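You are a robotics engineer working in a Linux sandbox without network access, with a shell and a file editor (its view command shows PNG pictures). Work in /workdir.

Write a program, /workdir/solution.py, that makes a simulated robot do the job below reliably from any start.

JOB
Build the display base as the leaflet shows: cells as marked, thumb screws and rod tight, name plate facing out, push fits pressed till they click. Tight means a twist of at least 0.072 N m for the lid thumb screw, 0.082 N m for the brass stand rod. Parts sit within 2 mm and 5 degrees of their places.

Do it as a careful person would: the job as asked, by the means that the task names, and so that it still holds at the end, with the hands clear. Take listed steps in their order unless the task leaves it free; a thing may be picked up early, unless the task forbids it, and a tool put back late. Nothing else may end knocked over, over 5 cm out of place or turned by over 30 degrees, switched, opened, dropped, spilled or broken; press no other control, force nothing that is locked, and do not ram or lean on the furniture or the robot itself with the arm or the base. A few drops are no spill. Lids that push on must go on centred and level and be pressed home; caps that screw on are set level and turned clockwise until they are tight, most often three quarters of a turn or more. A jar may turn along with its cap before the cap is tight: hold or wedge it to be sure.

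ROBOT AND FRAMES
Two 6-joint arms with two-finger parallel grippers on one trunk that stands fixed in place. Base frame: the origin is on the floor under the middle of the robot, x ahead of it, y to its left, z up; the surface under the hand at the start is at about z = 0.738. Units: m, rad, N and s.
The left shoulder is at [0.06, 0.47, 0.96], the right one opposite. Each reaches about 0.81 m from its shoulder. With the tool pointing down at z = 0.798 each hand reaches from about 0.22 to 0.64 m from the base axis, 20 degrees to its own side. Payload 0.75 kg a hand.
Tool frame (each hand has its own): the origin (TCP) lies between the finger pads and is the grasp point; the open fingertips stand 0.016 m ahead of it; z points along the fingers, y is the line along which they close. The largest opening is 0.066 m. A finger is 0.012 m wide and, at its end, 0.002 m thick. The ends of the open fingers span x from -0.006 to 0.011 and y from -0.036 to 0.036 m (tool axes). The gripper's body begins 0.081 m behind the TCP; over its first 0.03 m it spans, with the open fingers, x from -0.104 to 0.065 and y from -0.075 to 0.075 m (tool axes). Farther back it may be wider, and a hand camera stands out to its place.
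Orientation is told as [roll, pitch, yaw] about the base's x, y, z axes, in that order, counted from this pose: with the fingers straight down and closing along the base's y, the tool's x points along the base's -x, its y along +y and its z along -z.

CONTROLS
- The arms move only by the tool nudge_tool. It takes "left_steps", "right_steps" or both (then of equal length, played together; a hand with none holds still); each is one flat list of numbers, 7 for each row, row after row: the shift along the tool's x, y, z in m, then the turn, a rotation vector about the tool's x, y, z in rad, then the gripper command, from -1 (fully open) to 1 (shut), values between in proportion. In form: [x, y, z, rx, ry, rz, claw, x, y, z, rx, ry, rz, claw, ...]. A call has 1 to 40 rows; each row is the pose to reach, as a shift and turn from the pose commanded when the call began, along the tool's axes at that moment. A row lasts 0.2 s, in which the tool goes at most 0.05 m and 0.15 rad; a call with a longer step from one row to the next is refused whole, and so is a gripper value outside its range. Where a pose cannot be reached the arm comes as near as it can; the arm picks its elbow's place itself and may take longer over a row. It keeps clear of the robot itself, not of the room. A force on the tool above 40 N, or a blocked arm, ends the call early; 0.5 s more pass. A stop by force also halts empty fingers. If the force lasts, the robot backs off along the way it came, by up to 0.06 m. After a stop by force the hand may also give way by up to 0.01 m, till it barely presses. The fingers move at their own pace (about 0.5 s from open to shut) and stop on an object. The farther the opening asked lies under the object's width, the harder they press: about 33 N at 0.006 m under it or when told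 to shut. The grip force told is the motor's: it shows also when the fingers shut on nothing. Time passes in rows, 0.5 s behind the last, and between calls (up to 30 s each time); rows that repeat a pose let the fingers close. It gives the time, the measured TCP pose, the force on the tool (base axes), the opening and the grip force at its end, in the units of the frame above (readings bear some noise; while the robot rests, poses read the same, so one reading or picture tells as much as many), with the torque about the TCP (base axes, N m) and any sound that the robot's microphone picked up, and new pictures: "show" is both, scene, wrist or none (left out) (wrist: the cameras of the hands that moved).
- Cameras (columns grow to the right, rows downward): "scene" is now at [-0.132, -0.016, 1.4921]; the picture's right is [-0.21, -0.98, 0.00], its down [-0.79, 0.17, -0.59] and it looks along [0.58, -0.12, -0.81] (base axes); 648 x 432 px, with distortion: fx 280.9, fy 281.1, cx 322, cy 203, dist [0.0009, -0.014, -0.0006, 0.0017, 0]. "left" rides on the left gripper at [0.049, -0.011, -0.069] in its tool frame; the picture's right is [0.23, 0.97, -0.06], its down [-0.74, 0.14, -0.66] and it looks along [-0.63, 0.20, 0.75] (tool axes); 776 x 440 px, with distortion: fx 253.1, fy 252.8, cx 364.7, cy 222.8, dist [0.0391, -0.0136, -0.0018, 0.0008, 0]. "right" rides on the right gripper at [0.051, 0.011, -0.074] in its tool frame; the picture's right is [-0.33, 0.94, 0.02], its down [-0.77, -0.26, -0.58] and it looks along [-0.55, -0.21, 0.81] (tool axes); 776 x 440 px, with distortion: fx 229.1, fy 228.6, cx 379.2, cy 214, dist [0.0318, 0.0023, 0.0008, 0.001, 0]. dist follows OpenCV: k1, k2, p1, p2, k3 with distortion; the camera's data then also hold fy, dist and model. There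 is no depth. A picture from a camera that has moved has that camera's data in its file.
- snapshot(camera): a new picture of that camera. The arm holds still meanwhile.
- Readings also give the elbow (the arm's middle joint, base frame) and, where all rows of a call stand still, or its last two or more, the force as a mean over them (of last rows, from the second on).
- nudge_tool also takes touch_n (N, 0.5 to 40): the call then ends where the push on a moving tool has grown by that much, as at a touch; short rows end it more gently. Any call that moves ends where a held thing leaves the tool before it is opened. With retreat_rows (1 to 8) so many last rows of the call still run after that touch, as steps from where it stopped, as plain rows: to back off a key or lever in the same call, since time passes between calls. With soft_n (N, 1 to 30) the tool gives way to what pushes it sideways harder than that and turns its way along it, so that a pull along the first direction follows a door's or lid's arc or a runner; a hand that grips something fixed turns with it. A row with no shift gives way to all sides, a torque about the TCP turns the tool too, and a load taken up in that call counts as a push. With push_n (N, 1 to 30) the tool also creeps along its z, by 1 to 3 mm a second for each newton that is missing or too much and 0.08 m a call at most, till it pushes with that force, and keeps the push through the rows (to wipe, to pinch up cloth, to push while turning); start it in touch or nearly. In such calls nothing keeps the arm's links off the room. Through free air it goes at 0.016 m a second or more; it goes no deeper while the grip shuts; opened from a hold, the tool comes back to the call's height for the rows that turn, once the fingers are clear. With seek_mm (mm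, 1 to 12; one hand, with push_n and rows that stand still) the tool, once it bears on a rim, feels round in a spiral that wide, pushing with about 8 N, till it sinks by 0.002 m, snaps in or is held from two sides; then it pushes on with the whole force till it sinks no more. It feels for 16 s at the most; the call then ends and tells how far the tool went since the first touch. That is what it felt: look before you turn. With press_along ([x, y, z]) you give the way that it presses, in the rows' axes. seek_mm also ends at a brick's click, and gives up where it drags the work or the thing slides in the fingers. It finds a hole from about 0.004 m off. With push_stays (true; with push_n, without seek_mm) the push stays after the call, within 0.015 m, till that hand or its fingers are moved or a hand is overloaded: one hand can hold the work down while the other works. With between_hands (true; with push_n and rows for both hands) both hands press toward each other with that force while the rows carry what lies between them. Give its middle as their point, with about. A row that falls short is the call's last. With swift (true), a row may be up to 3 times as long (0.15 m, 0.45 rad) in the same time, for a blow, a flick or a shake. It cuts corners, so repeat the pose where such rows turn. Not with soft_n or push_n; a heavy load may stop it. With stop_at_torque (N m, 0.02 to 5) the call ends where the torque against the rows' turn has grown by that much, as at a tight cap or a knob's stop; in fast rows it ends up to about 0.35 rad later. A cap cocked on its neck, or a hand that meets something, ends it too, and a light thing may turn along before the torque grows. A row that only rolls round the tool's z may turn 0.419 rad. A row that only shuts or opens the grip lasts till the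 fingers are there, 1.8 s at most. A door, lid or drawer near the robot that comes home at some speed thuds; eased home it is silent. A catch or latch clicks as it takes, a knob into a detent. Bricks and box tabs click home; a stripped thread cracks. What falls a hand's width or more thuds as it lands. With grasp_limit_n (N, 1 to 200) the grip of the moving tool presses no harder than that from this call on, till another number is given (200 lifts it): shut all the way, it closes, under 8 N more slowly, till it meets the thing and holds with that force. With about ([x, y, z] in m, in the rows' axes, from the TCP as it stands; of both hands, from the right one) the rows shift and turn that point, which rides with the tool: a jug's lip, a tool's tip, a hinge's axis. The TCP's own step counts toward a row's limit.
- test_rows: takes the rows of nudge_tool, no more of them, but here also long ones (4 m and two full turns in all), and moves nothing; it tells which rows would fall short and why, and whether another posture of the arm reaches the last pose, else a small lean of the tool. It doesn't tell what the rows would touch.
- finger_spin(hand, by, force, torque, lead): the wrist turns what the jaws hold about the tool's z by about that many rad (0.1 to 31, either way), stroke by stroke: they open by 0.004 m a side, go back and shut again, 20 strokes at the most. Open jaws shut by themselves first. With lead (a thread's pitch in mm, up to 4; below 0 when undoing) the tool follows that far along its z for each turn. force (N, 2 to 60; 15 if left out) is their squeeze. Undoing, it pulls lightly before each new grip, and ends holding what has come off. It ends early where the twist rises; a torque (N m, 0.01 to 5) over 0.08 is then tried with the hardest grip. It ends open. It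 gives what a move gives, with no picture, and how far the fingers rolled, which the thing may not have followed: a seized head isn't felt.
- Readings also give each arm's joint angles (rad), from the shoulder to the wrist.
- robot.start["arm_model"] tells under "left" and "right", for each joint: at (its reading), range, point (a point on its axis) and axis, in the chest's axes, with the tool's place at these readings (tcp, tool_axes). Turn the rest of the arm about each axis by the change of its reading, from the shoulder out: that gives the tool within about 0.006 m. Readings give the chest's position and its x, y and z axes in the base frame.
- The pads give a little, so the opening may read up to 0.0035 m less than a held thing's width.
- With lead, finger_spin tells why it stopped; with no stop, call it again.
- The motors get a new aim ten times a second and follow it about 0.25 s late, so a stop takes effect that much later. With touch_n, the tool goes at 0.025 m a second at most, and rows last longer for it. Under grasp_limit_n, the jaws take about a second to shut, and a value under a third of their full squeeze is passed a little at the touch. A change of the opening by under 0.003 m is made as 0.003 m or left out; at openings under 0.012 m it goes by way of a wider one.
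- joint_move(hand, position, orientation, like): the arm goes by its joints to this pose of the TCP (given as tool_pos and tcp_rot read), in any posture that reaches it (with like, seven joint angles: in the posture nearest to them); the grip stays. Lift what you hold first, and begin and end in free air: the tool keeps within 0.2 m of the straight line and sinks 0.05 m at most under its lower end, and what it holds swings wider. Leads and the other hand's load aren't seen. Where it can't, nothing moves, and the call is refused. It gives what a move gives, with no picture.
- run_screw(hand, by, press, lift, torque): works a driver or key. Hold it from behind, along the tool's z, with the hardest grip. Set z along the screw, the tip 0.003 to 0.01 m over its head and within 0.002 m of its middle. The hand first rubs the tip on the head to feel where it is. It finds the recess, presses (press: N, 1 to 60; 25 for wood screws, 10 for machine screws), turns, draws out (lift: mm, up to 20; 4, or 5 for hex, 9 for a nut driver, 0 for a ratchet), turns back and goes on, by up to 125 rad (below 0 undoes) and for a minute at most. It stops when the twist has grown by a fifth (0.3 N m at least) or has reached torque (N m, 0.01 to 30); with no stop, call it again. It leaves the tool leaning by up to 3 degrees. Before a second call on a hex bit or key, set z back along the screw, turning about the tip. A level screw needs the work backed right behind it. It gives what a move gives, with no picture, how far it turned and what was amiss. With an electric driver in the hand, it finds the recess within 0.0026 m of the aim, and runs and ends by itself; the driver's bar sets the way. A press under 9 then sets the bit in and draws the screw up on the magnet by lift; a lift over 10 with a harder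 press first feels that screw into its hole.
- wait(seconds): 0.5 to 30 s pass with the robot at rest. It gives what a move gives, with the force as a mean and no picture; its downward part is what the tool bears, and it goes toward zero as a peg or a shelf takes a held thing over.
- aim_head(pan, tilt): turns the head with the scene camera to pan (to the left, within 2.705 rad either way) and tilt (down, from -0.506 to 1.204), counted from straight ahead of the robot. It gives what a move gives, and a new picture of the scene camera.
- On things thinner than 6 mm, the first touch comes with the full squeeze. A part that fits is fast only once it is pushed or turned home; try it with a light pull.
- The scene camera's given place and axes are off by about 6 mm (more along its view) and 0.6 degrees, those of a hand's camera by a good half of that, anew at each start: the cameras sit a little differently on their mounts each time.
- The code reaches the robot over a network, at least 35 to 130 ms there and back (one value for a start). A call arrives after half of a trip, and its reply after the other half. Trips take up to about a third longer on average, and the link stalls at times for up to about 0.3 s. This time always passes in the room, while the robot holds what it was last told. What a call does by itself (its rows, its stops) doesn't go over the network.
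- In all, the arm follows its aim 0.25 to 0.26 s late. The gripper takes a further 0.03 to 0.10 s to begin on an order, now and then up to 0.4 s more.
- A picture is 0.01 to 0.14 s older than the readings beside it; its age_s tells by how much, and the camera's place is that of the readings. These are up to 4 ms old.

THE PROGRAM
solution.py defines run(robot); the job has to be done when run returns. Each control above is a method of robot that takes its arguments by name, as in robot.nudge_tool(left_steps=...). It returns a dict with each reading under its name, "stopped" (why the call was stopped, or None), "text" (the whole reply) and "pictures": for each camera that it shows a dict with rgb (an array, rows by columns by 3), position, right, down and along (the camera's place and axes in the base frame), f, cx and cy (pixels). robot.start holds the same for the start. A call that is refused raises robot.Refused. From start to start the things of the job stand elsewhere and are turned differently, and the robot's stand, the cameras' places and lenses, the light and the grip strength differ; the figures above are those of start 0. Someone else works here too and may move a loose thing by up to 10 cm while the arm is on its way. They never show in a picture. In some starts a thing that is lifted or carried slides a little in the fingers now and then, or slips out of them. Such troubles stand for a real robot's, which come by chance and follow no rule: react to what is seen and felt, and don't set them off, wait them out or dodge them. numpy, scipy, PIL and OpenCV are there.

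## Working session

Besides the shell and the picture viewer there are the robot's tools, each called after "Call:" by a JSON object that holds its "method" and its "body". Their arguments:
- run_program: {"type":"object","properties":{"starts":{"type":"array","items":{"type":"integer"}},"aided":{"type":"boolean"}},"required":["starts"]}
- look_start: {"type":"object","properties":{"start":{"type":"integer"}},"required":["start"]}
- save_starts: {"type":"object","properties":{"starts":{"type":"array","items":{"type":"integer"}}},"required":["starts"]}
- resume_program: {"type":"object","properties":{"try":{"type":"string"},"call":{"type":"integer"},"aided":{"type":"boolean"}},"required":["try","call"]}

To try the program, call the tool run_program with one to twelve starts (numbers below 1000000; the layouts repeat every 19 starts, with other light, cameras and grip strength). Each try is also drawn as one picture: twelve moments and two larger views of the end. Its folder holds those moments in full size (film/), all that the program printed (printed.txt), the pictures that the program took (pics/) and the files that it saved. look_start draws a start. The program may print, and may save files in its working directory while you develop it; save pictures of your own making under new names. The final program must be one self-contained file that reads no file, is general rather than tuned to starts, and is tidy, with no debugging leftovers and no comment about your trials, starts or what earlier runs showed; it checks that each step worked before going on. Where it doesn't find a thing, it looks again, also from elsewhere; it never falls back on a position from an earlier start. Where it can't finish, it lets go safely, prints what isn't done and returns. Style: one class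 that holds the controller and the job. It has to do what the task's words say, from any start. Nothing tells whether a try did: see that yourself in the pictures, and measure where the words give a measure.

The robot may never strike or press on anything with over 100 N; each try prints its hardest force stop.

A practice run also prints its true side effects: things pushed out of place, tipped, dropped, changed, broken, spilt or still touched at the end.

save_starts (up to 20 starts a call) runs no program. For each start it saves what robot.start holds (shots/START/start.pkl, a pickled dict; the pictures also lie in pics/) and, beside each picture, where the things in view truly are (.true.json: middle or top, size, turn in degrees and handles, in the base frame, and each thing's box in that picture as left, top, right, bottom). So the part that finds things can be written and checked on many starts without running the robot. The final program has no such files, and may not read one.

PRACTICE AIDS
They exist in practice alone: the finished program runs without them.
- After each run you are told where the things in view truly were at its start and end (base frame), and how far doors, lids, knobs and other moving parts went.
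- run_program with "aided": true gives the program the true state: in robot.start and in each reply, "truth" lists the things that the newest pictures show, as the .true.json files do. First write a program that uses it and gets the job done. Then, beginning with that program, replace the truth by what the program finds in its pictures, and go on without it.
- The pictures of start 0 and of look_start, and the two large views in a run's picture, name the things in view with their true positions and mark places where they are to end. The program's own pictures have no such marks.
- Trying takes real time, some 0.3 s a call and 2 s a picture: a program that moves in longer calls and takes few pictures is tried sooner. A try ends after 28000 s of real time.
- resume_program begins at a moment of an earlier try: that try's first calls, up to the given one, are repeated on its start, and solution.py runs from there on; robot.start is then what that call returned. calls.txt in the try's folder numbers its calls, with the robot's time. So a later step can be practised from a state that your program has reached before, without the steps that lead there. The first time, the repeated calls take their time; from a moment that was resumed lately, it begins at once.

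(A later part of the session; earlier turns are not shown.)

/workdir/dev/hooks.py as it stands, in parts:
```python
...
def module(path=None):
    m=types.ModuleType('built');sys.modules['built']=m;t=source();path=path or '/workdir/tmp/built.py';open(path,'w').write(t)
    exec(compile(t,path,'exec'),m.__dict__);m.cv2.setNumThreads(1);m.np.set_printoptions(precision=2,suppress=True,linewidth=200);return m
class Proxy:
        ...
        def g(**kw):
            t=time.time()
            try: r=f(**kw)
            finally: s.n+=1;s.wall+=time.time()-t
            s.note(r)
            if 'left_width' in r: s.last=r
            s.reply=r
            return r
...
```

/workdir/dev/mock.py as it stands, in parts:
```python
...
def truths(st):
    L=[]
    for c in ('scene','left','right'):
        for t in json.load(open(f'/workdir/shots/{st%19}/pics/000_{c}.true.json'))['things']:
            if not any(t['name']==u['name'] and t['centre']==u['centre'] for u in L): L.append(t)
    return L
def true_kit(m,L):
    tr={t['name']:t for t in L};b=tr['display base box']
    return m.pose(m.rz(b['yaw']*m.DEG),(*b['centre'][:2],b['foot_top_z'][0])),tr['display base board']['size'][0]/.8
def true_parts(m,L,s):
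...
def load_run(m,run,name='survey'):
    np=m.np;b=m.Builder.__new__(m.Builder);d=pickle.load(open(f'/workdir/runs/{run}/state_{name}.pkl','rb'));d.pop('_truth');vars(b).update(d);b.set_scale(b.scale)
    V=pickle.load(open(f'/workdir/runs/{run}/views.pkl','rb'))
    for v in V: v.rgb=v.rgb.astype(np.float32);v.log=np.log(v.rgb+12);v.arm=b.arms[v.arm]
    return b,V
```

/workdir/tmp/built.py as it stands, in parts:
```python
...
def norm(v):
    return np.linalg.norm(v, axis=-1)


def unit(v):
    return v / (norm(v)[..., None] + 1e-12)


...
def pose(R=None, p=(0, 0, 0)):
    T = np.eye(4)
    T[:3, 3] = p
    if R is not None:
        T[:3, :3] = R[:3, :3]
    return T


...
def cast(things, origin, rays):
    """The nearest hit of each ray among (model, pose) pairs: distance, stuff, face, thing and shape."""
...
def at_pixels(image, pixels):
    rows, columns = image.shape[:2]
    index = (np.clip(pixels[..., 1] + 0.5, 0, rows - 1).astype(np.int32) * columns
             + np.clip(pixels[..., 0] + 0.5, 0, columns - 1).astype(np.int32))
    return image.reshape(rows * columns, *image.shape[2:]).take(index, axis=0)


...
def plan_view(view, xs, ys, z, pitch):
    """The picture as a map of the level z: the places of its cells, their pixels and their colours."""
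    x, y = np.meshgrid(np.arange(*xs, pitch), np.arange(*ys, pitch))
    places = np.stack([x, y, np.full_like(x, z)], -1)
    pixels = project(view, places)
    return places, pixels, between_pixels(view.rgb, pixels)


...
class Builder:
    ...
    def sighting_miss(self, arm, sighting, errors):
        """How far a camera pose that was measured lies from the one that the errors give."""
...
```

Call:
{"method": "run_program", "body": {"starts": [1,2,3,4,5,6,7,8,9], "aided": true}}

```text
start 1: the program ran to its end; ended at 83 s after 34 calls; force stops 0; side effects: none; picture: runs/011_start1/film.png
truly, at the start (base frame, m): base lid middle [0.526, -0.435, 0.752], turned -28.0 degrees; name plate middle [0.393, -0.345, 0.755], turned 89.0 degrees; battery cell middle [0.3, 0.183, 0.75], turned 81.0 degrees; battery cell middle [0.328, 0.039, 0.75], turned 40.0 degrees; battery cell middle [0.504, 0.157, 0.75], turned -6.0 degrees; dimmer board middle [0.415, 0.124, 0.764], turned 174.0 degrees; flasher module middle [0.458, 0.201, 0.748], turned -162.0 degrees; lid thumb screw middle [0.403, -0.234, 0.751], turned 10.0 degrees; lid thumb screw middle [0.449, 0.037, 0.751], turned 66.0 degrees; dimmer cap middle [0.348, -0.278, 0.75], turned -39.0 degrees; uplight lamp middle [0.39, 0.225, 0.753], turned -26.0 degrees; uplight lamp middle [0.422, -0.309, 0.753], turned -29.0 degrees; brass stand rod middle [0.486, 0.216, 0.809], turned -72.0 degrees; hull mount middle [0.573, 0.148, 0.756], turned -174.0 degrees; display base box middle [0.484, -0.115, 0.76], turned -86.0 degrees; display base board middle [0.464, -0.117, 0.752], turned -86.0 degrees
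truly, at the end (base frame, m): base lid middle [0.526, -0.435, 0.752], turned -28.0 degrees; name plate middle [0.393, -0.345, 0.755], turned 89.0 degrees; battery cell middle [0.3, 0.183, 0.75], turned 81.0 degrees; battery cell middle [0.328, 0.039, 0.75], turned 40.0 degrees; battery cell middle [0.504, 0.157, 0.75], turned -6.0 degrees; dimmer board middle [0.415, 0.124, 0.764], turned 174.0 degrees; flasher module middle [0.458, 0.201, 0.748], turned -162.0 degrees; lid thumb screw middle [0.403, -0.234, 0.751], turned 10.0 degrees; lid thumb screw middle [0.449, 0.037, 0.751], turned 66.0 degrees; dimmer cap middle [0.348, -0.278, 0.75], turned -39.0 degrees; uplight lamp middle [0.39, 0.225, 0.753], turned -26.0 degrees; uplight lamp middle [0.422, -0.309, 0.753], turned -29.0 degrees; brass stand rod middle [0.486, 0.216, 0.809], turned -72.0 degrees; hull mount middle [0.573, 0.148, 0.756], turned -174.0 degrees; display base box middle [0.484, -0.115, 0.76], turned -86.0 degrees; display base board middle [0.464, -0.117, 0.752], turned -86.0 degrees
calls 34 time 74

start 2: the program ran to its end; ended at 101 s after 41 calls; force stops 0; side effects: none; picture: runs/011_start2/film.png
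truly, at the start (base frame, m): base lid middle [0.473, -0.264, 0.752], turned 83.0 degrees; name plate middle [0.3, -0.295, 0.755], turned 76.0 degrees; battery cell middle [0.484, 0.189, 0.751], turned -78.0 degrees; battery cell middle [0.315, -0.172, 0.751], turned 9.0 degrees; battery cell middle [0.283, 0.22, 0.751], turned -80.0 degrees; dimmer board middle [0.345, 0.21, 0.765], turned -165.0 degrees; flasher module middle [0.46, 0.311, 0.749], turned -179.0 degrees; lid thumb screw middle [0.395, -0.247, 0.751], turned -31.0 degrees; lid thumb screw middle [0.298, -0.235, 0.751], turned 99.0 degrees; dimmer cap middle [0.416, 0.296, 0.751], turned 100.0 degrees; uplight lamp middle [0.423, -0.4, 0.754], turned -128.0 degrees; uplight lamp middle [0.357, -0.243, 0.754], turned -92.0 degrees; brass stand rod middle [0.474, 0.271, 0.809], turned -89.0 degrees; hull mount middle [0.544, -0.078, 0.757], turned -19.0 degrees; display base box middle [0.434, -0.055, 0.76], turned -89.0 degrees; display base board middle [0.416, -0.056, 0.752], turned -89.0 degrees
truly, at the end (base frame, m): base lid middle [0.473, -0.264, 0.752], turned 83.0 degrees; name plate middle [0.3, -0.295, 0.755], turned 76.0 degrees; battery cell middle [0.484, 0.189, 0.751], turned -78.0 degrees; battery cell middle [0.315, -0.172, 0.751], turned 9.0 degrees; battery cell middle [0.283, 0.22, 0.751], turned -80.0 degrees; dimmer board middle [0.345, 0.21, 0.765], turned -165.0 degrees; flasher module middle [0.46, 0.311, 0.749], turned -179.0 degrees; lid thumb screw middle [0.395, -0.247, 0.751], turned -31.0 degrees; lid thumb screw middle [0.298, -0.235, 0.751], turned 99.0 degrees; dimmer cap middle [0.416, 0.296, 0.751], turned 100.0 degrees; uplight lamp middle [0.423, -0.4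, 0.754], turned -128.0 degrees; uplight lamp middle [0.357, -0.243, 0.754], turned -92.0 degrees; brass stand rod middle [0.474, 0.271, 0.809], turned -89.0 degrees; hull mount middle [0.544, -0.078, 0.757], turned -19.0 degrees; display base box middle [0.434, -0.055, 0.76], turned -89.0 degrees; display base board middle [0.416, -0.056, 0.752], turned -89.0 degrees
calls 41 time 87

start 3: the program ran to its end; ended at 97 s after 37 calls; force stops 0; side effects: none; picture: runs/011_start3/film.png
truly, at the start (base frame, m): base lid middle [0.468, -0.391, 0.75], turned -86.0 degrees; name plate middle [0.318, -0.405, 0.753], turned 84.0 degrees; battery cell middle [0.413, 0.017, 0.751], turned 5.0 degrees; battery cell middle [0.49, 0.01, 0.748], turned 171.0 degrees; battery cell middle [0.534, 0.201, 0.748], turned 132.0 degrees; dimmer board middle [0.415, 0.239, 0.753], turned -59.0 degrees; flasher module middle [0.312, 0.132, 0.747], turned 158.0 degrees; lid thumb screw middle [0.326, -0.295, 0.749], turned 100.0 degrees; lid thumb screw middle [0.295, -0.374, 0.749], turned 154.0 degrees; dimmer cap middle [0.378, -0.384, 0.749], turned 122.0 degrees; uplight lamp middle [0.34, 0.059, 0.752], turned 159.0 degrees; uplight lamp middle [0.343, -0.513, 0.752], turned -32.0 degrees; brass stand rod middle [0.484, 0.157, 0.807], turned -89.0 degrees; hull mount middle [0.587, 0.15, 0.746], turned -95.0 degrees; display base box middle [0.44, -0.171, 0.758], turned -89.0 degrees; display base board middle [0.421, -0.172, 0.75], turned -89.0 degrees
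truly, at the end (base frame, m): base lid middle [0.468, -0.391, 0.75], turned -86.0 degrees; name plate middle [0.318, -0.405, 0.753], turned 84.0 degrees; battery cell middle [0.413, 0.017, 0.751], turned 5.0 degrees; battery cell middle [0.49, 0.01, 0.748], turned 171.0 degrees; battery cell middle [0.534, 0.201, 0.748], turned 132.0 degrees; dimmer board middle [0.415, 0.239, 0.753], turned -59.0 degrees; flasher module middle [0.312, 0.132, 0.747], turned 158.0 degrees; lid thumb screw middle [0.326, -0.295, 0.749], turned 100.0 degrees; lid thumb screw middle [0.295, -0.374, 0.749], turned 154.0 degrees; dimmer cap middle [0.378, -0.384, 0.749], turned 122.0 degrees; uplight lamp middle [0.34, 0.059, 0.752], turned 159.0 degrees; uplight lamp middle [0.343, -0.513, 0.752], turned -32.0 degrees; brass stand rod middle [0.484, 0.157, 0.807], turned -89.0 degrees; hull mount middle [0.587, 0.15, 0.746], turned -95.0 degrees; display base box middle [0.44, -0.171, 0.758], turned -89.0 degrees; display base board middle [0.421, -0.172, 0.75], turned -89.0 degrees
calls 37 time 82

start 4: the program ran to its end; ended at 108 s after 39 calls; force stops 0; side effects: none; picture: runs/011_start4/film.png
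truly, at the start (base frame, m): base lid middle [0.475, -0.379, 0.751], turned -85.0 degrees; name plate middle [0.285, -0.415, 0.754], turned 68.0 degrees; battery cell middle [0.314, 0.043, 0.749], turned -21.0 degrees; battery cell middle [0.568, 0.227, 0.74], turned 160.0 degrees; battery cell middle [0.389, 0.207, 0.749], turned -47.0 degrees; dimmer board middle [0.391, 0.009, 0.76], turned -102.0 degrees; flasher module middle [0.448, -0.011, 0.747], turned 174.0 degrees; lid thumb screw middle [0.37, -0.489, 0.75], turned 96.0 degrees; lid thumb screw middle [0.264, -0.465, 0.75], turned 93.0 degrees; dimmer cap middle [0.331, 0.141, 0.749], turned -113.0 degrees; uplight lamp middle [0.348, -0.522, 0.752], turned 116.0 degrees; uplight lamp middle [0.277, -0.356, 0.752], turned -154.0 degrees; brass stand rod middle [0.497, 0.151, 0.808], turned -93.0 degrees; hull mount middle [0.582, -0.13, 0.747], turned -149.0 degrees; display base box middle [0.432, -0.176, 0.758], turned -93.0 degrees; display base board middle [0.413, -0.175, 0.751], turned -93.0 degrees
truly, at the end (base frame, m): base lid middle [0.475, -0.379, 0.751], turned -85.0 degrees; name plate middle [0.285, -0.415, 0.754], turned 68.0 degrees; battery cell middle [0.314, 0.043, 0.749], turned -21.0 degrees; battery cell middle [0.568, 0.227, 0.74], turned 160.0 degrees; battery cell middle [0.389, 0.207, 0.749], turned -47.0 degrees; dimmer board middle [0.391, 0.009, 0.76], turned -102.0 degrees; lid thumb screw middle [0.37, -0.489, 0.75], turned 96.0 degrees; lid thumb screw middle [0.264, -0.465, 0.75], turned 93.0 degrees; dimmer cap middle [0.331, 0.141, 0.749], turned -113.0 degrees; uplight lamp middle [0.348, -0.522, 0.752], turned 116.0 degrees; uplight lamp middle [0.277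, -0.356, 0.752], turned -154.0 degrees; hull mount middle [0.582, -0.13, 0.747], turned -149.0 degrees; display base box middle [0.432, -0.176, 0.758], turned -93.0 degrees; display base board middle [0.413, -0.175, 0.751], turned -93.0 degrees; yellow duster middle [0.338, -0.751, 0.752], its own corners [[0.42, -0.691, 0.734], [0.43, -0.802, 0.734], [0.324, -0.709, 0.774], [0.288, -0.638, 0.735]], 23% lying open; display base leaflet middle [0.727, -0.223, 0.866], turned -98.0 degrees
calls 39 time 92

start 5: the program ran to its end; ended at 110 s after 42 calls; force stops 0; side effects: none; picture: runs/011_start5/film.png
truly, at the start (base frame, m): base lid middle [0.534, -0.235, 0.76], turned -78.0 degrees; name plate middle [0.363, -0.309, 0.763], turned 85.0 degrees; battery cell middle [0.312, 0.19, 0.758], turned 122.0 degrees; battery cell middle [0.494, 0.224, 0.758], turned 55.0 degrees; battery cell middle [0.322, 0.369, 0.75], turned -121.0 degrees; dimmer board middle [0.416, 0.254, 0.772], turned 134.0 degrees; flasher module middle [0.452, 0.222, 0.757], turned 75.0 degrees; lid thumb screw middle [0.43, -0.313, 0.759], turned 83.0 degrees; lid thumb screw middle [0.355, -0.25, 0.759], turned 13.0 degrees; dimmer cap middle [0.423, -0.351, 0.759], turned 180.0 degrees; uplight lamp middle [0.356, -0.187, 0.762], turned -179.0 degrees; uplight lamp middle [0.458, 0.123, 0.762], turned -22.0 degrees; brass stand rod middle [0.493, 0.289, 0.818], turned -85.0 degrees; hull mount middle [0.545, 0.315, 0.765], turned 72.0 degrees; display base box middle [0.473, -0.045, 0.768], turned -85.0 degrees; display base board middle [0.454, -0.046, 0.76], turned -85.0 degrees
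truly, at the end (base frame, m): base lid middle [0.534, -0.235, 0.76], turned -78.0 degrees; name plate middle [0.363, -0.309, 0.763], turned 85.0 degrees; battery cell middle [0.312, 0.19, 0.758], turned 122.0 degrees; battery cell middle [0.494, 0.224, 0.758], turned 55.0 degrees; battery cell middle [0.322, 0.369, 0.75], turned -121.0 degrees; dimmer board middle [0.416, 0.254, 0.772], turned 134.0 degrees; flasher module middle [0.452, 0.222, 0.757], turned 75.0 degrees; lid thumb screw middle [0.43, -0.313, 0.759], turned 83.0 degrees; lid thumb screw middle [0.355, -0.25, 0.759], turned 13.0 degrees; dimmer cap middle [0.423, -0.351, 0.759], turned 180.0 degrees; uplight lamp middle [0.356, -0.187, 0.762], turned -179.0 degrees; uplight lamp middle [0.458, 0.123, 0.762], turned -22.0 degrees; brass stand rod middle [0.493, 0.289, 0.818], turned -85.0 degrees; display base box middle [0.473, -0.045, 0.768], turned -85.0 degrees; display base board middle [0.454, -0.046, 0.76], turned -85.0 degrees; yellow duster middle [0.46, -0.628, 0.762], its own corners [[0.533, -0.556, 0.744], [0.558, -0.666, 0.744], [0.441, -0.587, 0.783], [0.395, -0.522, 0.745]], 23% lying open
calls 42 time 94

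start 6: the program ran to its end; ended at 93 s after 35 calls; force stops 0; side effects: none; picture: runs/011_start6/film.png
truly, at the start (base frame, m): base lid middle [0.487, -0.394, 0.752], turned -75.0 degrees; name plate middle [0.334, -0.414, 0.755], turned 97.0 degrees; battery cell middle [0.437, 0.219, 0.742], turned -173.0 degrees; battery cell middle [0.447, 0.093, 0.75], turned 113.0 degrees; battery cell middle [0.303, 0.002, 0.75], turned -138.0 degrees; dimmer board middle [0.353, 0.184, 0.759], turned -46.0 degrees; flasher module middle [0.506, 0.1, 0.748], turned 118.0 degrees; lid thumb screw middle [0.358, -0.486, 0.751], turned -134.0 degrees; lid thumb screw middle [0.302, -0.437, 0.751], turned 168.0 degrees; dimmer cap middle [0.351, -0.349, 0.751], turned 59.0 degrees; uplight lamp middle [0.348, 0.082, 0.753], turned 71.0 degrees; uplight lamp middle [0.384, -0.38, 0.753], turned 150.0 degrees; brass stand rod middle [0.5, 0.132, 0.808], turned -90.0 degrees; hull mount middle [0.56, -0.134, 0.756], turned 22.0 degrees; display base box middle [0.456, -0.187, 0.759], turned -90.0 degrees; display base board middle [0.437, -0.188, 0.752], turned -90.0 degrees
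truly, at the end (base frame, m): base lid middle [0.487, -0.394, 0.752], turned -75.0 degrees; name plate middle [0.334, -0.414, 0.755], turned 97.0 degrees; battery cell middle [0.437, 0.219, 0.742], turned -173.0 degrees; battery cell middle [0.447, 0.093, 0.75], turned 113.0 degrees; battery cell middle [0.303, 0.002, 0.75], turned -138.0 degrees; dimmer board middle [0.353, 0.184, 0.759], turned -46.0 degrees; flasher module middle [0.506, 0.1, 0.748], turned 118.0 degrees; lid thumb screw middle [0.358, -0.486, 0.751], turned -134.0 degrees; lid thumb screw middle [0.302, -0.437, 0.751], turned 168.0 degrees; dimmer cap middle [0.351, -0.349, 0.751], turned 59.0 degrees; uplight lamp middle [0.348, 0.082, 0.753], turned 71.0 degrees; uplight lamp middle [0.384, -0.38, 0.753], turned 150.0 degrees; brass stand rod middle [0.5, 0.132, 0.808], turned -90.0 degrees; hull mount middle [0.56, -0.134, 0.756], turned 22.0 degrees; display base box middle [0.456, -0.187, 0.759], turned -90.0 degrees; display base board middle [0.437, -0.188, 0.752], turned -90.0 degrees
calls 35 time 83

start 7: the program ran to its end; ended at 113 s after 42 calls; force stops 0; side effects: none; picture: runs/011_start7/film.png
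truly, at the start (base frame, m): base lid middle [0.537, -0.292, 0.749], turned -79.0 degrees; name plate middle [0.357, -0.325, 0.752], turned 89.0 degrees; battery cell middle [0.349, 0.171, 0.747], turned 68.0 degrees; battery cell middle [0.449, 0.16, 0.747], turned -153.0 degrees; battery cell middle [0.488, 0.272, 0.747], turned -175.0 degrees; dimmer board middle [0.408, 0.318, 0.756], turned 16.0 degrees; flasher module middle [0.42, 0.086, 0.745], turned -58.0 degrees; lid thumb screw middle [0.34, -0.236, 0.748], turned 113.0 degrees; lid thumb screw middle [0.419, -0.257, 0.748], turned 0.0 degrees; dimmer cap middle [0.586, 0.342, 0.739], turned -8.0 degrees; uplight lamp middle [0.393, -0.146, 0.75], turned -127.0 degrees; uplight lamp middle [0.462, -0.373, 0.75], turned -66.0 degrees; brass stand rod middle [0.534, 0.272, 0.808], turned 70.0 degrees; hull mount middle [0.586, 0.054, 0.754], turned 21.0 degrees; display base box middle [0.492, -0.067, 0.757], turned -89.0 degrees; display base board middle [0.472, -0.068, 0.749], turned -89.0 degrees
truly, at the end (base frame, m): base lid middle [0.537, -0.292, 0.749], turned -79.0 degrees; name plate middle [0.357, -0.325, 0.752], turned 89.0 degrees; battery cell middle [0.349, 0.171, 0.747], turned 68.0 degrees; battery cell middle [0.449, 0.16, 0.747], turned -153.0 degrees; battery cell middle [0.488, 0.272, 0.747], turned -175.0 degrees; dimmer board middle [0.408, 0.318, 0.756], turned 16.0 degrees; flasher module middle [0.42, 0.086, 0.745], turned -58.0 degrees; lid thumb screw middle [0.34, -0.236, 0.748], turned 113.0 degrees; lid thumb screw middle [0.419, -0.257, 0.748], turned 0.0 degrees; dimmer cap middle [0.586, 0.342, 0.739], turned -8.0 degrees; uplight lamp middle [0.393, -0.146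, 0.75], turned -127.0 degrees; uplight lamp middle [0.462, -0.373, 0.75], turned -66.0 degrees; brass stand rod middle [0.534, 0.272, 0.808], turned 70.0 degrees; hull mount middle [0.586, 0.054, 0.754], turned 21.0 degrees; display base box middle [0.492, -0.067, 0.757], turned -89.0 degrees; display base board middle [0.472, -0.068, 0.749], turned -89.0 degrees
calls 42 time 98

start 8: the program ran to its end; ended at 99 s after 35 calls; force stops 0; side effects: none; picture: runs/011_start8/film.png
truly, at the start (base frame, m): base lid middle [0.482, -0.447, 0.761], turned -105.0 degrees; name plate middle [0.321, -0.398, 0.764], turned 102.0 degrees; battery cell middle [0.287, 0.091, 0.759], turned -126.0 degrees; battery cell middle [0.344, 0.042, 0.759], turned -141.0 degrees; battery cell middle [0.474, 0.072, 0.759], turned 76.0 degrees; dimmer board middle [0.38, 0.151, 0.772], turned -166.0 degrees; flasher module middle [0.55, 0.228, 0.749], turned -34.0 degrees; lid thumb screw middle [0.411, 0.0, 0.76], turned 0.0 degrees; lid thumb screw middle [0.353, -0.367, 0.76], turned -167.0 degrees; dimmer cap middle [0.478, 0.207, 0.754], turned -178.0 degrees; uplight lamp middle [0.37, -0.395, 0.763], turned 38.0 degrees; uplight lamp middle [0.368, -0.488, 0.763], turned 150.0 degrees; brass stand rod middle [0.482, 0.144, 0.817], turned -89.0 degrees; hull mount middle [0.589, -0.045, 0.757], turned -77.0 degrees; display base box middle [0.441, -0.178, 0.769], turned -89.0 degrees; display base board middle [0.423, -0.178, 0.761], turned -89.0 degrees
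truly, at the end (base frame, m): base lid middle [0.482, -0.447, 0.761], turned -105.0 degrees; name plate middle [0.321, -0.398, 0.764], turned 102.0 degrees; battery cell middle [0.287, 0.091, 0.759], turned -126.0 degrees; battery cell middle [0.344, 0.042, 0.759], turned -141.0 degrees; battery cell middle [0.474, 0.072, 0.759], turned 76.0 degrees; dimmer board middle [0.38, 0.151, 0.772], turned -166.0 degrees; flasher module middle [0.55, 0.228, 0.749], turned -34.0 degrees; lid thumb screw middle [0.411, 0.0, 0.76], turned 0.0 degrees; lid thumb screw middle [0.353, -0.367, 0.76], turned -167.0 degrees; dimmer cap middle [0.478, 0.207, 0.754], turned -178.0 degrees; uplight lamp middle [0.37, -0.395, 0.763], turned 38.0 degrees; uplight lamp middle [0.368, -0.488, 0.763], turned 150.0 degrees; brass stand rod middle [0.482, 0.144, 0.817], turned -89.0 degrees; hull mount middle [0.589, -0.045, 0.757], turned -77.0 degrees; display base box middle [0.441, -0.178, 0.769], turned -89.0 degrees; display base board middle [0.423, -0.178, 0.761], turned -89.0 degrees
calls 35 time 83

start 9: the program ran to its end; ended at 108 s after 41 calls; force stops 0; side effects: none; picture: runs/011_start9/film.png
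truly, at the start (base frame, m): base lid middle [0.446, -0.296, 0.751], turned -67.0 degrees; name plate middle [0.3, -0.259, 0.754], turned 91.0 degrees; battery cell middle [0.443, 0.238, 0.749], turned 176.0 degrees; battery cell middle [0.395, 0.339, 0.749], turned 23.0 degrees; battery cell middle [0.348, 0.125, 0.75], turned -104.0 degrees; dimmer board middle [0.359, 0.264, 0.764], turned -116.0 degrees; flasher module middle [0.258, 0.204, 0.748], turned 8.0 degrees; lid thumb screw middle [0.383, -0.362, 0.75], turned 125.0 degrees; lid thumb screw middle [0.261, -0.232, 0.75], turned 1.0 degrees; dimmer cap middle [0.548, 0.348, 0.742], turned 62.0 degrees; uplight lamp middle [0.442, -0.184, 0.753], turned -153.0 degrees; uplight lamp middle [0.403, -0.188, 0.753], turned -166.0 degrees; brass stand rod middle [0.444, 0.293, 0.807], turned -89.0 degrees; hull mount middle [0.518, 0.105, 0.756], turned -173.0 degrees; display base box middle [0.406, -0.029, 0.759], turned -89.0 degrees; display base board middle [0.387, -0.029, 0.751], turned -89.0 degrees
truly, at the end (base frame, m): base lid middle [0.446, -0.296, 0.751], turned -67.0 degrees; name plate middle [0.3, -0.259, 0.754], turned 91.0 degrees; battery cell middle [0.443, 0.238, 0.749], turned 176.0 degrees; battery cell middle [0.395, 0.339, 0.749], turned 23.0 degrees; battery cell middle [0.348, 0.125, 0.75], turned -104.0 degrees; dimmer board middle [0.359, 0.264, 0.764], turned -116.0 degrees; flasher module middle [0.258, 0.204, 0.748], turned 8.0 degrees; lid thumb screw middle [0.383, -0.362, 0.75], turned 125.0 degrees; lid thumb screw middle [0.261, -0.232, 0.75], turned 1.0 degrees; uplight lamp middle [0.442, -0.184, 0.753], turned -153.0 degrees; uplight lamp middle [0.403, -0.188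, 0.753], turned -166.0 degrees; brass stand rod middle [0.444, 0.293, 0.807], turned -89.0 degrees; hull mount middle [0.518, 0.105, 0.756], turned -173.0 degrees; display base box middle [0.406, -0.029, 0.759], turned -89.0 degrees; display base board middle [0.387, -0.029, 0.751], turned -89.0 degrees; yellow duster middle [0.358, -0.609, 0.753], its own corners [[0.435, -0.543, 0.736], [0.454, -0.653, 0.736], [0.341, -0.568, 0.775], [0.299, -0.5, 0.736]], 23% lying open
calls 41 time 91
```

Call:
{"method": "run_program", "body": {"starts": [10,11,12,14,15,16,17,18], "aided": true}}

```text
start 10: the program ran to its end; ended at 97 s after 37 calls; force stops 0; side effects: none; picture: runs/012_start10/film.png
truly, at the start (base frame, m): base lid middle [0.48, -0.356, 0.758], turned -129.0 degrees; name plate middle [0.362, -0.378, 0.761], turned 93.0 degrees; battery cell middle [0.342, 0.21, 0.756], turned 47.0 degrees; battery cell middle [0.397, 0.226, 0.756], turned -91.0 degrees; battery cell middle [0.415, 0.069, 0.756], turned 87.0 degrees; dimmer board middle [0.501, 0.078, 0.764], turned 80.0 degrees; flasher module middle [0.51, 0.136, 0.754], turned 162.0 degrees; lid thumb screw middle [0.498, -0.471, 0.757], turned 90.0 degrees; lid thumb screw middle [0.336, -0.371, 0.757], turned 153.0 degrees; dimmer cap middle [0.458, 0.161, 0.756], turned -27.0 degrees; uplight lamp middle [0.342, -0.276, 0.759], turned 173.0 degrees; uplight lamp middle [0.388, -0.487, 0.759], turned 13.0 degrees; brass stand rod middle [0.505, 0.187, 0.814], turned -87.0 degrees; hull mount middle [0.618, -0.077, 0.754], turned 4.0 degrees; display base box middle [0.473, -0.137, 0.765], turned -87.0 degrees; display base board middle [0.454, -0.138, 0.758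], turned -87.0 degrees
truly, at the end (base frame, m): base lid middle [0.48, -0.356, 0.758], turned -129.0 degrees; name plate middle [0.362, -0.378, 0.761], turned 93.0 degrees; battery cell middle [0.342, 0.21, 0.756], turned 47.0 degrees; battery cell middle [0.397, 0.226, 0.756], turned -91.0 degrees; battery cell middle [0.415, 0.069, 0.756], turned 87.0 degrees; dimmer board middle [0.501, 0.078, 0.764], turned 80.0 degrees; flasher module middle [0.51, 0.136, 0.754], turned 162.0 degrees; lid thumb screw middle [0.336, -0.371, 0.757], turned 153.0 degrees; dimmer cap middle [0.458, 0.161, 0.756], turned -27.0 degrees; uplight lamp middle [0.342, -0.276, 0.759], turned 173.0 degrees; uplight lamp middle [0.388, -0.487, 0.759], turned 13.0 degrees; brass stand rod middle [0.505, 0.187, 0.814], turned -87.0 degrees; hull mount middle [0.618, -0.077, 0.754], turned 4.0 degrees; display base box middle [0.473, -0.137, 0.765], turned -87.0 degrees; display base board middle [0.454, -0.138, 0.758], turned -87.0 degrees; display base leaflet middle [0.748, -0.017, 0.874], turned -89.0 degrees
calls 37 time 77

start 11: the program ran to its end; ended at 106 s after 41 calls; force stops 0; side effects: none; picture: runs/012_start11/film.png
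truly, at the start (base frame, m): base lid middle [0.455, -0.342, 0.761], turned 86.0 degrees; name plate middle [0.306, -0.305, 0.764], turned 84.0 degrees; battery cell middle [0.439, 0.262, 0.759], turned -145.0 degrees; battery cell middle [0.364, 0.133, 0.759], turned -10.0 degrees; battery cell middle [0.459, 0.158, 0.759], turned 97.0 degrees; dimmer board middle [0.428, 0.057, 0.769], turned -119.0 degrees; flasher module middle [0.612, 0.27, 0.749], turned -3.0 degrees; lid thumb screw middle [0.356, -0.316, 0.76], turned -109.0 degrees; lid thumb screw middle [0.288, -0.252, 0.76], turned 57.0 degrees; dimmer cap middle [0.297, -0.369, 0.759], turned 102.0 degrees; uplight lamp middle [0.358, -0.387, 0.762], turned -151.0 degrees; uplight lamp middle [0.337, 0.262, 0.762], turned -145.0 degrees; brass stand rod middle [0.518, 0.225, 0.817], turned 27.0 degrees; hull mount middle [0.594, 0.012, 0.757], turned 18.0 degrees; display base box middle [0.44, -0.089, 0.768], turned -96.0 degrees; display base board middle [0.421, -0.087, 0.761], turned -96.0 degrees
truly, at the end (base frame, m): base lid middle [0.455, -0.342, 0.761], turned 86.0 degrees; name plate middle [0.306, -0.305, 0.764], turned 84.0 degrees; battery cell middle [0.439, 0.262, 0.759], turned -145.0 degrees; battery cell middle [0.364, 0.133, 0.759], turned -10.0 degrees; battery cell middle [0.459, 0.158, 0.759], turned 97.0 degrees; dimmer board middle [0.428, 0.057, 0.769], turned -119.0 degrees; flasher module middle [0.612, 0.27, 0.749], turned -3.0 degrees; lid thumb screw middle [0.356, -0.316, 0.76], turned -109.0 degrees; lid thumb screw middle [0.288, -0.252, 0.76], turned 57.0 degrees; dimmer cap middle [0.297, -0.369, 0.759], turned 102.0 degrees; uplight lamp middle [0.358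, -0.387, 0.762], turned -151.0 degrees; uplight lamp middle [0.337, 0.262, 0.762], turned -145.0 degrees; brass stand rod middle [0.518, 0.225, 0.817], turned 27.0 degrees; hull mount middle [0.594, 0.012, 0.757], turned 18.0 degrees; display base box middle [0.44, -0.089, 0.768], turned -96.0 degrees; display base board middle [0.421, -0.087, 0.761], turned -96.0 degrees
calls 41 time 85

start 12: the program ran to its end; ended at 105 s after 41 calls; force stops 0; side effects: none; picture: runs/012_start12/film.png
truly, at the start (base frame, m): base lid middle [0.513, -0.306, 0.762], turned -82.0 degrees; name plate middle [0.357, -0.319, 0.765], turned 78.0 degrees; battery cell middle [0.538, 0.272, 0.76], turned -41.0 degrees; battery cell middle [0.419, 0.283, 0.76], turned 168.0 degrees; battery cell middle [0.476, 0.268, 0.76], turned 69.0 degrees; dimmer board middle [0.387, 0.156, 0.774], turned -27.0 degrees; flasher module middle [0.396, 0.057, 0.759], turned -80.0 degrees; lid thumb screw middle [0.311, -0.248, 0.761], turned 82.0 degrees; lid thumb screw middle [0.391, -0.414, 0.761], turned -67.0 degrees; dimmer cap middle [0.312, -0.328, 0.761], turned 117.0 degrees; uplight lamp middle [0.349, -0.264, 0.764], turned -82.0 degrees; uplight lamp middle [0.514, 0.213, 0.764], turned 12.0 degrees; brass stand rod middle [0.532, 0.237, 0.82], turned 17.0 degrees; hull mount middle [0.573, -0.19, 0.767], turned 97.0 degrees; display base box middle [0.468, -0.091, 0.77], turned -93.0 degrees; display base board middle [0.449, -0.09, 0.762], turned -93.0 degrees
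truly, at the end (base frame, m): base lid middle [0.513, -0.306, 0.762], turned -82.0 degrees; name plate middle [0.357, -0.319, 0.765], turned 78.0 degrees; battery cell middle [0.538, 0.272, 0.76], turned -41.0 degrees; battery cell middle [0.419, 0.283, 0.76], turned 168.0 degrees; battery cell middle [0.476, 0.268, 0.76], turned 69.0 degrees; dimmer board middle [0.387, 0.156, 0.774], turned -27.0 degrees; flasher module middle [0.396, 0.057, 0.759], turned -80.0 degrees; lid thumb screw middle [0.311, -0.248, 0.761], turned 82.0 degrees; lid thumb screw middle [0.391, -0.414, 0.761], turned -67.0 degrees; dimmer cap middle [0.312, -0.328, 0.761], turned 117.0 degrees; uplight lamp middle [0.349, -0.264, 0.764], turned -82.0 degrees; uplight lamp middle [0.514, 0.213, 0.764], turned 12.0 degrees; brass stand rod middle [0.532, 0.237, 0.82], turned 17.0 degrees; hull mount middle [0.573, -0.19, 0.767], turned 97.0 degrees; display base box middle [0.468, -0.091, 0.77], turned -93.0 degrees; display base board middle [0.449, -0.09, 0.762], turned -93.0 degrees
calls 41 time 83

start 14: the program ran to its end; ended at 115 s after 42 calls; force stops 0; side effects: none; picture: runs/012_start14/film.png
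truly, at the start (base frame, m): base lid middle [0.513, -0.303, 0.752], turned 77.0 degrees; name plate middle [0.383, -0.323, 0.755], turned 77.0 degrees; battery cell middle [0.319, 0.164, 0.75], turned -66.0 degrees; battery cell middle [0.45, 0.06, 0.752], turned -60.0 degrees; battery cell middle [0.33, 0.031, 0.75], turned 163.0 degrees; dimmer board middle [0.365, 0.236, 0.759], turned 109.0 degrees; flasher module middle [0.414, 0.274, 0.748], turned -61.0 degrees; lid thumb screw middle [0.432, -0.41, 0.751], turned -80.0 degrees; lid thumb screw middle [0.325, -0.366, 0.751], turned 57.0 degrees; dimmer cap middle [0.344, -0.291, 0.751], turned 126.0 degrees; uplight lamp middle [0.411, -0.268, 0.753], turned -16.0 degrees; uplight lamp middle [0.472, 0.103, 0.753], turned -53.0 degrees; brass stand rod middle [0.534, 0.219, 0.809], turned 8.0 degrees; hull mount middle [0.61, 0.062, 0.748], turned -32.0 degrees; display base box middle [0.469, -0.1, 0.76], turned -90.0 degrees; display base board middle [0.45, -0.1, 0.752], turned -90.0 degrees
truly, at the end (base frame, m): base lid middle [0.513, -0.303, 0.752], turned 77.0 degrees; name plate middle [0.383, -0.323, 0.755], turned 77.0 degrees; battery cell middle [0.319, 0.164, 0.75], turned -66.0 degrees; battery cell middle [0.45, 0.06, 0.752], turned -60.0 degrees; battery cell middle [0.33, 0.031, 0.75], turned 163.0 degrees; dimmer board middle [0.365, 0.236, 0.759], turned 109.0 degrees; flasher module middle [0.414, 0.274, 0.748], turned -61.0 degrees; lid thumb screw middle [0.432, -0.41, 0.751], turned -80.0 degrees; lid thumb screw middle [0.325, -0.366, 0.751], turned 57.0 degrees; dimmer cap middle [0.344, -0.291, 0.751], turned 126.0 degrees; uplight lamp middle [0.411, -0.268, 0.753],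 turned -16.0 degrees; uplight lamp middle [0.472, 0.103, 0.753], turned -53.0 degrees; brass stand rod middle [0.534, 0.219, 0.809], turned 8.0 degrees; hull mount middle [0.61, 0.062, 0.748], turned -32.0 degrees; display base box middle [0.469, -0.1, 0.76], turned -90.0 degrees; display base board middle [0.45, -0.1, 0.752], turned -90.0 degrees
calls 42 time 91

start 15: the program ran to its end; ended at 111 s after 43 calls; force stops 0; side effects: none; picture: runs/012_start15/film.png
truly, at the start (base frame, m): base lid middle [0.565, -0.319, 0.76], turned -128.0 degrees; name plate middle [0.382, -0.236, 0.763], turned 88.0 degrees; battery cell middle [0.527, 0.202, 0.758], turned 176.0 degrees; battery cell middle [0.417, 0.286, 0.758], turned -59.0 degrees; battery cell middle [0.514, 0.383, 0.75], turned 3.0 degrees; dimmer board middle [0.619, 0.373, 0.762], turned 95.0 degrees; flasher module middle [0.413, 0.345, 0.756], turned 8.0 degrees; lid thumb screw middle [0.426, -0.244, 0.759], turned 65.0 degrees; lid thumb screw middle [0.538, -0.133, 0.759], turned 60.0 degrees; dimmer cap middle [0.422, -0.292, 0.759], turned 46.0 degrees; uplight lamp middle [0.405, 0.229, 0.761], turned 137.0 degrees; uplight lamp middle [0.363, -0.294, 0.761], turned -49.0 degrees; brass stand rod middle [0.595, 0.295, 0.816], turned -95.0 degrees; hull mount middle [0.627, 0.056, 0.764], turned -91.0 degrees; display base box middle [0.522, -0.02, 0.767], turned -95.0 degrees; display base board middle [0.504, -0.019, 0.76], turned -95.0 degrees
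truly, at the end (base frame, m): base lid middle [0.565, -0.319, 0.76], turned -128.0 degrees; name plate middle [0.382, -0.236, 0.763], turned 88.0 degrees; battery cell middle [0.527, 0.202, 0.758], turned 176.0 degrees; battery cell middle [0.417, 0.286, 0.758], turned -59.0 degrees; battery cell middle [0.514, 0.383, 0.75], turned 3.0 degrees; dimmer board middle [0.619, 0.373, 0.762], turned 95.0 degrees; flasher module middle [0.413, 0.345, 0.756], turned 8.0 degrees; lid thumb screw middle [0.426, -0.244, 0.759], turned 65.0 degrees; lid thumb screw middle [0.538, -0.133, 0.759], turned 60.0 degrees; dimmer cap middle [0.422, -0.292, 0.759], turned 46.0 degrees; uplight lamp middle [0.405, 0.229, 0.761], turned 137.0 degrees; uplight lamp middle [0.363, -0.294, 0.761], turned -49.0 degrees; brass stand rod middle [0.595, 0.295, 0.816], turned -95.0 degrees; hull mount middle [0.627, 0.056, 0.764], turned -91.0 degrees; display base box middle [0.522, -0.02, 0.767], turned -95.0 degrees; display base board middle [0.504, -0.019, 0.76], turned -95.0 degrees
calls 43 time 87

start 16: the program ran to its end; ended at 106 s after 39 calls; force stops 0; side effects: none; picture: runs/012_start16/film.png
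truly, at the start (base frame, m): base lid middle [0.545, -0.311, 0.756], turned -82.0 degrees; name plate middle [0.356, -0.321, 0.759], turned 86.0 degrees; battery cell middle [0.389, 0.297, 0.754], turned -159.0 degrees; battery cell middle [0.584, 0.294, 0.754], turned 71.0 degrees; battery cell middle [0.394, 0.099, 0.755], turned -40.0 degrees; dimmer board middle [0.517, 0.163, 0.763], turned -168.0 degrees; flasher module middle [0.489, 0.273, 0.752], turned -179.0 degrees; lid thumb screw middle [0.318, -0.103, 0.755], turned 141.0 degrees; lid thumb screw middle [0.422, -0.303, 0.755], turned 170.0 degrees; dimmer cap middle [0.525, 0.328, 0.746], turned 22.0 degrees; uplight lamp middle [0.422, -0.401, 0.757], turned -124.0 degrees; uplight lamp middle [0.339, -0.219, 0.757], turned 121.0 degrees; brass stand rod middle [0.527, 0.26, 0.815], turned -89.0 degrees; hull mount middle [0.626, 0.15, 0.751], turned 118.0 degrees; display base box middle [0.483, -0.08, 0.764], turned -89.0 degrees; display base board middle [0.463, -0.08, 0.756], turned -89.0 degrees
truly, at the end (base frame, m): base lid middle [0.545, -0.311, 0.756], turned -82.0 degrees; name plate middle [0.356, -0.321, 0.759], turned 86.0 degrees; battery cell middle [0.389, 0.297, 0.754], turned -159.0 degrees; battery cell middle [0.394, 0.099, 0.755], turned -40.0 degrees; dimmer board middle [0.517, 0.163, 0.763], turned -168.0 degrees; flasher module middle [0.489, 0.273, 0.752], turned -179.0 degrees; lid thumb screw middle [0.318, -0.103, 0.755], turned 141.0 degrees; lid thumb screw middle [0.422, -0.303, 0.755], turned 170.0 degrees; dimmer cap middle [0.525, 0.328, 0.746], turned 22.0 degrees; uplight lamp middle [0.422, -0.401, 0.757], turned -124.0 degrees; uplight lamp middle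 [0.339, -0.219, 0.757], turned 121.0 degrees; display base box middle [0.483, -0.08, 0.764], turned -89.0 degrees; display base board middle [0.463, -0.08, 0.756], turned -89.0 degrees; yellow duster middle [0.428, -0.66, 0.757], its own corners [[0.505, -0.595, 0.739], [0.523, -0.706, 0.739], [0.411, -0.619, 0.778], [0.37, -0.551, 0.74]], 23% lying open; display base leaflet middle [0.79, -0.064, 0.871], turned -88.0 degrees
calls 39 time 82

start 17: the program ran to its end; ended at 92 s after 38 calls; force stops 0; side effects: none; picture: runs/012_start17/film.png
truly, at the start (base frame, m): base lid middle [0.52, -0.345, 0.76], turned -86.0 degrees; name plate middle [0.363, -0.371, 0.763], turned 94.0 degrees; battery cell middle [0.432, 0.144, 0.758], turned -20.0 degrees; battery cell middle [0.405, 0.069, 0.761], turned -1.0 degrees; battery cell middle [0.291, 0.215, 0.758], turned -116.0 degrees; dimmer board middle [0.484, 0.274, 0.766], turned -114.0 degrees; flasher module middle [0.313, 0.104, 0.756], turned 38.0 degrees; lid thumb screw middle [0.393, -0.323, 0.759], turned 148.0 degrees; lid thumb screw middle [0.34, -0.312, 0.759], turned 109.0 degrees; dimmer cap middle [0.332, 0.224, 0.759], turned -164.0 degrees; uplight lamp middle [0.337, -0.352, 0.762], turned 22.0 degrees; uplight lamp middle [0.409, -0.384, 0.762], turned 159.0 degrees; brass stand rod middle [0.487, 0.213, 0.819], turned -86.0 degrees; hull mount middle [0.574, 0.011, 0.765], turned 120.0 degrees; display base box middle [0.462, -0.125, 0.768], turned -86.0 degrees; display base board middle [0.443, -0.126, 0.76], turned -86.0 degrees
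truly, at the end (base frame, m): base lid middle [0.52, -0.345, 0.76], turned -86.0 degrees; name plate middle [0.363, -0.371, 0.763], turned 94.0 degrees; battery cell middle [0.432, 0.144, 0.758], turned -20.0 degrees; battery cell middle [0.405, 0.069, 0.761], turned -1.0 degrees; battery cell middle [0.291, 0.215, 0.758], turned -116.0 degrees; dimmer board middle [0.484, 0.274, 0.766], turned -114.0 degrees; flasher module middle [0.313, 0.104, 0.756], turned 38.0 degrees; lid thumb screw middle [0.393, -0.323, 0.759], turned 148.0 degrees; lid thumb screw middle [0.34, -0.312, 0.759], turned 109.0 degrees; dimmer cap middle [0.332, 0.224, 0.759], turned -164.0 degrees; uplight lamp middle [0.337, -0.352, 0.762], turned 22.0 degrees; uplight lamp middle [0.409, -0.384, 0.762], turned 159.0 degrees; brass stand rod middle [0.487, 0.213, 0.819], turned -86.0 degrees; hull mount middle [0.574, 0.011, 0.765], turned 120.0 degrees; display base box middle [0.462, -0.125, 0.768], turned -86.0 degrees; display base board middle [0.443, -0.126, 0.76], turned -86.0 degrees
calls 38 time 76

start 18: the program ran to its end; ended at 105 s after 42 calls; force stops 0; side effects: none; picture: runs/012_start18/film.png
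truly, at the start (base frame, m): base lid middle [0.549, -0.299, 0.755], turned -81.0 degrees; name plate middle [0.373, -0.355, 0.758], turned 86.0 degrees; battery cell middle [0.308, 0.151, 0.753], turned -80.0 degrees; battery cell middle [0.302, 0.237, 0.753], turned 166.0 degrees; battery cell middle [0.465, 0.189, 0.753], turned -31.0 degrees; dimmer board middle [0.375, 0.248, 0.762], turned 33.0 degrees; flasher module middle [0.501, 0.287, 0.752], turned 166.0 degrees; lid thumb screw middle [0.342, -0.21, 0.754], turned 168.0 degrees; lid thumb screw middle [0.46, -0.365, 0.754], turned -32.0 degrees; dimmer cap middle [0.321, 0.032, 0.754], turned -21.0 degrees; uplight lamp middle [0.354, -0.295, 0.757], turned -162.0 degrees; uplight lamp middle [0.485, -0.402, 0.757], turned -167.0 degrees; brass stand rod middle [0.479, 0.241, 0.812], turned -104.0 degrees; hull mount middle [0.516, 0.152, 0.76], turned -67.0 degrees; display base box middle [0.47, -0.087, 0.763], turned -83.0 degrees; display base board middle [0.451, -0.089, 0.755], turned -83.0 degrees
truly, at the end (base frame, m): base lid middle [0.549, -0.299, 0.755], turned -81.0 degrees; name plate middle [0.373, -0.355, 0.758], turned 86.0 degrees; battery cell middle [0.308, 0.151, 0.753], turned -80.0 degrees; battery cell middle [0.302, 0.237, 0.753], turned 166.0 degrees; battery cell middle [0.465, 0.189, 0.753], turned -31.0 degrees; dimmer board middle [0.375, 0.248, 0.762], turned 33.0 degrees; flasher module middle [0.501, 0.287, 0.752], turned 166.0 degrees; lid thumb screw middle [0.342, -0.21, 0.754], turned 168.0 degrees; lid thumb screw middle [0.46, -0.365, 0.754], turned -32.0 degrees; dimmer cap middle [0.321, 0.032, 0.754], turned -21.0 degrees; uplight lamp middle [0.354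, -0.295, 0.757], turned -162.0 degrees; uplight lamp middle [0.485, -0.402, 0.757], turned -167.0 degrees; brass stand rod middle [0.479, 0.241, 0.812], turned -104.0 degrees; hull mount middle [0.516, 0.152, 0.76], turned -67.0 degrees; display base box middle [0.47, -0.087, 0.763], turned -83.0 degrees; display base board middle [0.451, -0.089, 0.755], turned -83.0 degrees
calls 42 time 83
```

```bash
cd /workdir && export OMP_NUM_THREADS=1 OPENBLAS_NUM_THREADS=1 && cat >> dev/mock.py <<'E'

def survey_run(st): return {0:'007',13:'007'}.get(st,'011' if st<10 else '012')+f'_start{st}'
def layout(m,st):
    b,V=load_run(m,survey_run(st));L=truths(st);K,s=true_kit(m,L);return b,V,true_parts(m,L,s),s
E
cat > tmp/t3.py <<'E'
import sys;sys.path.insert(0,'/workdir/dev')
from mock import *
m=module();np=m.np
for st in range(19):
    b,V,P,s=layout(m,st)
    r=[[np.linalg.norm(b.sighting_miss(a,g,a.errors)[:3])*1e3 for g in a.sightings if g.q is not None] for a in b.arms.values()]
    print(st,len(V),len(P),'scale %.4f %.4f'%(b.scale,s),[len(x) for x in r],['%.2f %.2f'%(np.mean(x),max(x)) for x in r],[(p.kind,p.tilt) for p in P if p.tilt>2 and p.kind not in('cell','screw')])
E
python tmp/t3.py
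```

```text
0 16 14 scale 0.9770 0.9762 [7, 9] ['0.53 1.02', '0.30 0.70'] []
1 15 14 scale 0.9859 0.9862 [6, 9] ['0.65 1.60', '0.44 1.22'] [('board', 7)]
2 18 14 scale 0.9415 0.9425 [9, 9] ['0.64 1.59', '0.30 0.55'] [('board', 11)]
3 16 14 scale 0.9508 0.9512 [7, 9] ['0.50 0.83', '0.45 1.44'] [('board', 7)]
4 16 14 scale 0.9559 0.9550 [7, 9] ['0.50 0.76', '0.64 1.44'] []
5 18 14 scale 0.9586 0.9587 [9, 9] ['0.37 0.76', '0.37 0.93'] [('board', 7)]
6 15 14 scale 0.9253 0.9250 [6, 9] ['0.39 0.66', '0.38 0.58'] []
7 18 14 scale 0.9798 0.9800 [9, 9] ['0.42 0.60', '0.34 0.49'] []
8 15 14 scale 0.9344 0.9325 [6, 8] ['0.33 0.64', '0.46 1.17'] [('board', 7), ('cap', 89)]
9 18 14 scale 0.9269 0.9287 [9, 9] ['0.66 1.60', '0.49 1.45'] [('board', 8)]
10 16 14 scale 0.9368 0.9337 [7, 9] ['0.44 1.01', '0.60 1.32'] []
11 18 14 scale 0.9292 0.9300 [9, 9] ['0.53 1.07', '0.34 0.84'] [('board', 4)]
12 18 14 scale 0.9586 0.9587 [9, 9] ['0.58 1.21', '0.28 0.49'] [('board', 7)]
13 18 14 scale 0.9669 0.9662 [9, 8] ['0.45 0.79', '0.40 0.66'] [('board', 13)]
14 18 14 scale 0.9454 0.9475 [9, 9] ['0.45 0.72', '0.32 0.96'] [('rod', 3)]
15 18 14 scale 0.9313 0.9275 [9, 9] ['0.41 0.72', '0.58 0.91'] [('board', 9)]
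16 17 14 scale 0.9828 0.9825 [8, 9] ['0.36 0.88', '0.36 0.67'] []
17 17 14 scale 0.9733 0.9738 [8, 9] ['0.57 1.16', '0.40 0.94'] [('board', 12)]
18 18 14 scale 0.9422 0.9412 [9, 9] ['0.47 1.46', '0.52 1.50'] []
```

```bash
cd /workdir && export OMP_NUM_THREADS=1 OPENBLAS_NUM_THREADS=1 && cat > tmp/t4.py <<'E'
import sys;sys.path.insert(0,'/workdir/dev')
from mock import *
m=module();np=m.np;cv2=m.cv2
globals().update({k:v for k,v in vars(m).items() if k[0]!='_'})
import warnings;warnings.simplefilter('ignore')
ims=[]
for st in map(int,sys.argv[1:]):
    b,V,P,s=layout(m,st);L=[];W=[]
    for v in V:
        places,pix,rgb=plan_view(v,(-.5,.5),(-.2,.24),0.006,.001)
        g=places[::3,::3].reshape(-1,3);eye=v.pose[:3,3]
        d,stuff,face,thing,_=cast([(b.mat.model,np.eye(4)),(b.box.model,np.eye(4)),*v.cover],eye,unit(g-eye))
        sh=places[::3,::3].shape[:2]
        up=lambda a:cv2.resize(a.reshape(sh).astype(np.uint8),places.shape[1::-1],interpolation=0)>0
        ok=at_pixels(v.valid,pix)&~ndimage.binary_dilation(up(thing>1),iterations=12)
        mat=ok&up(stuff==STUFF['mat'])
        rgb=rgb*(np.array(COLOURS['mat'])/np.median(rgb[mat],0))
        r=norm(places-eye);w=(eye[2]/r)**12*ok
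        L.append(rgb);W.append(w)
    L=np.array(L);W=np.array(W);k=W.argmax(0)
    ims.append(np.take_along_axis(L,k[None,...,None],0)[0][::-1,:,::-1].clip(0,255).astype(np.uint8))
cv2.imwrite('tmp/a.png',np.concatenate(ims))
E
python tmp/t4.py 6 15 8
```

```text
(no output)
```

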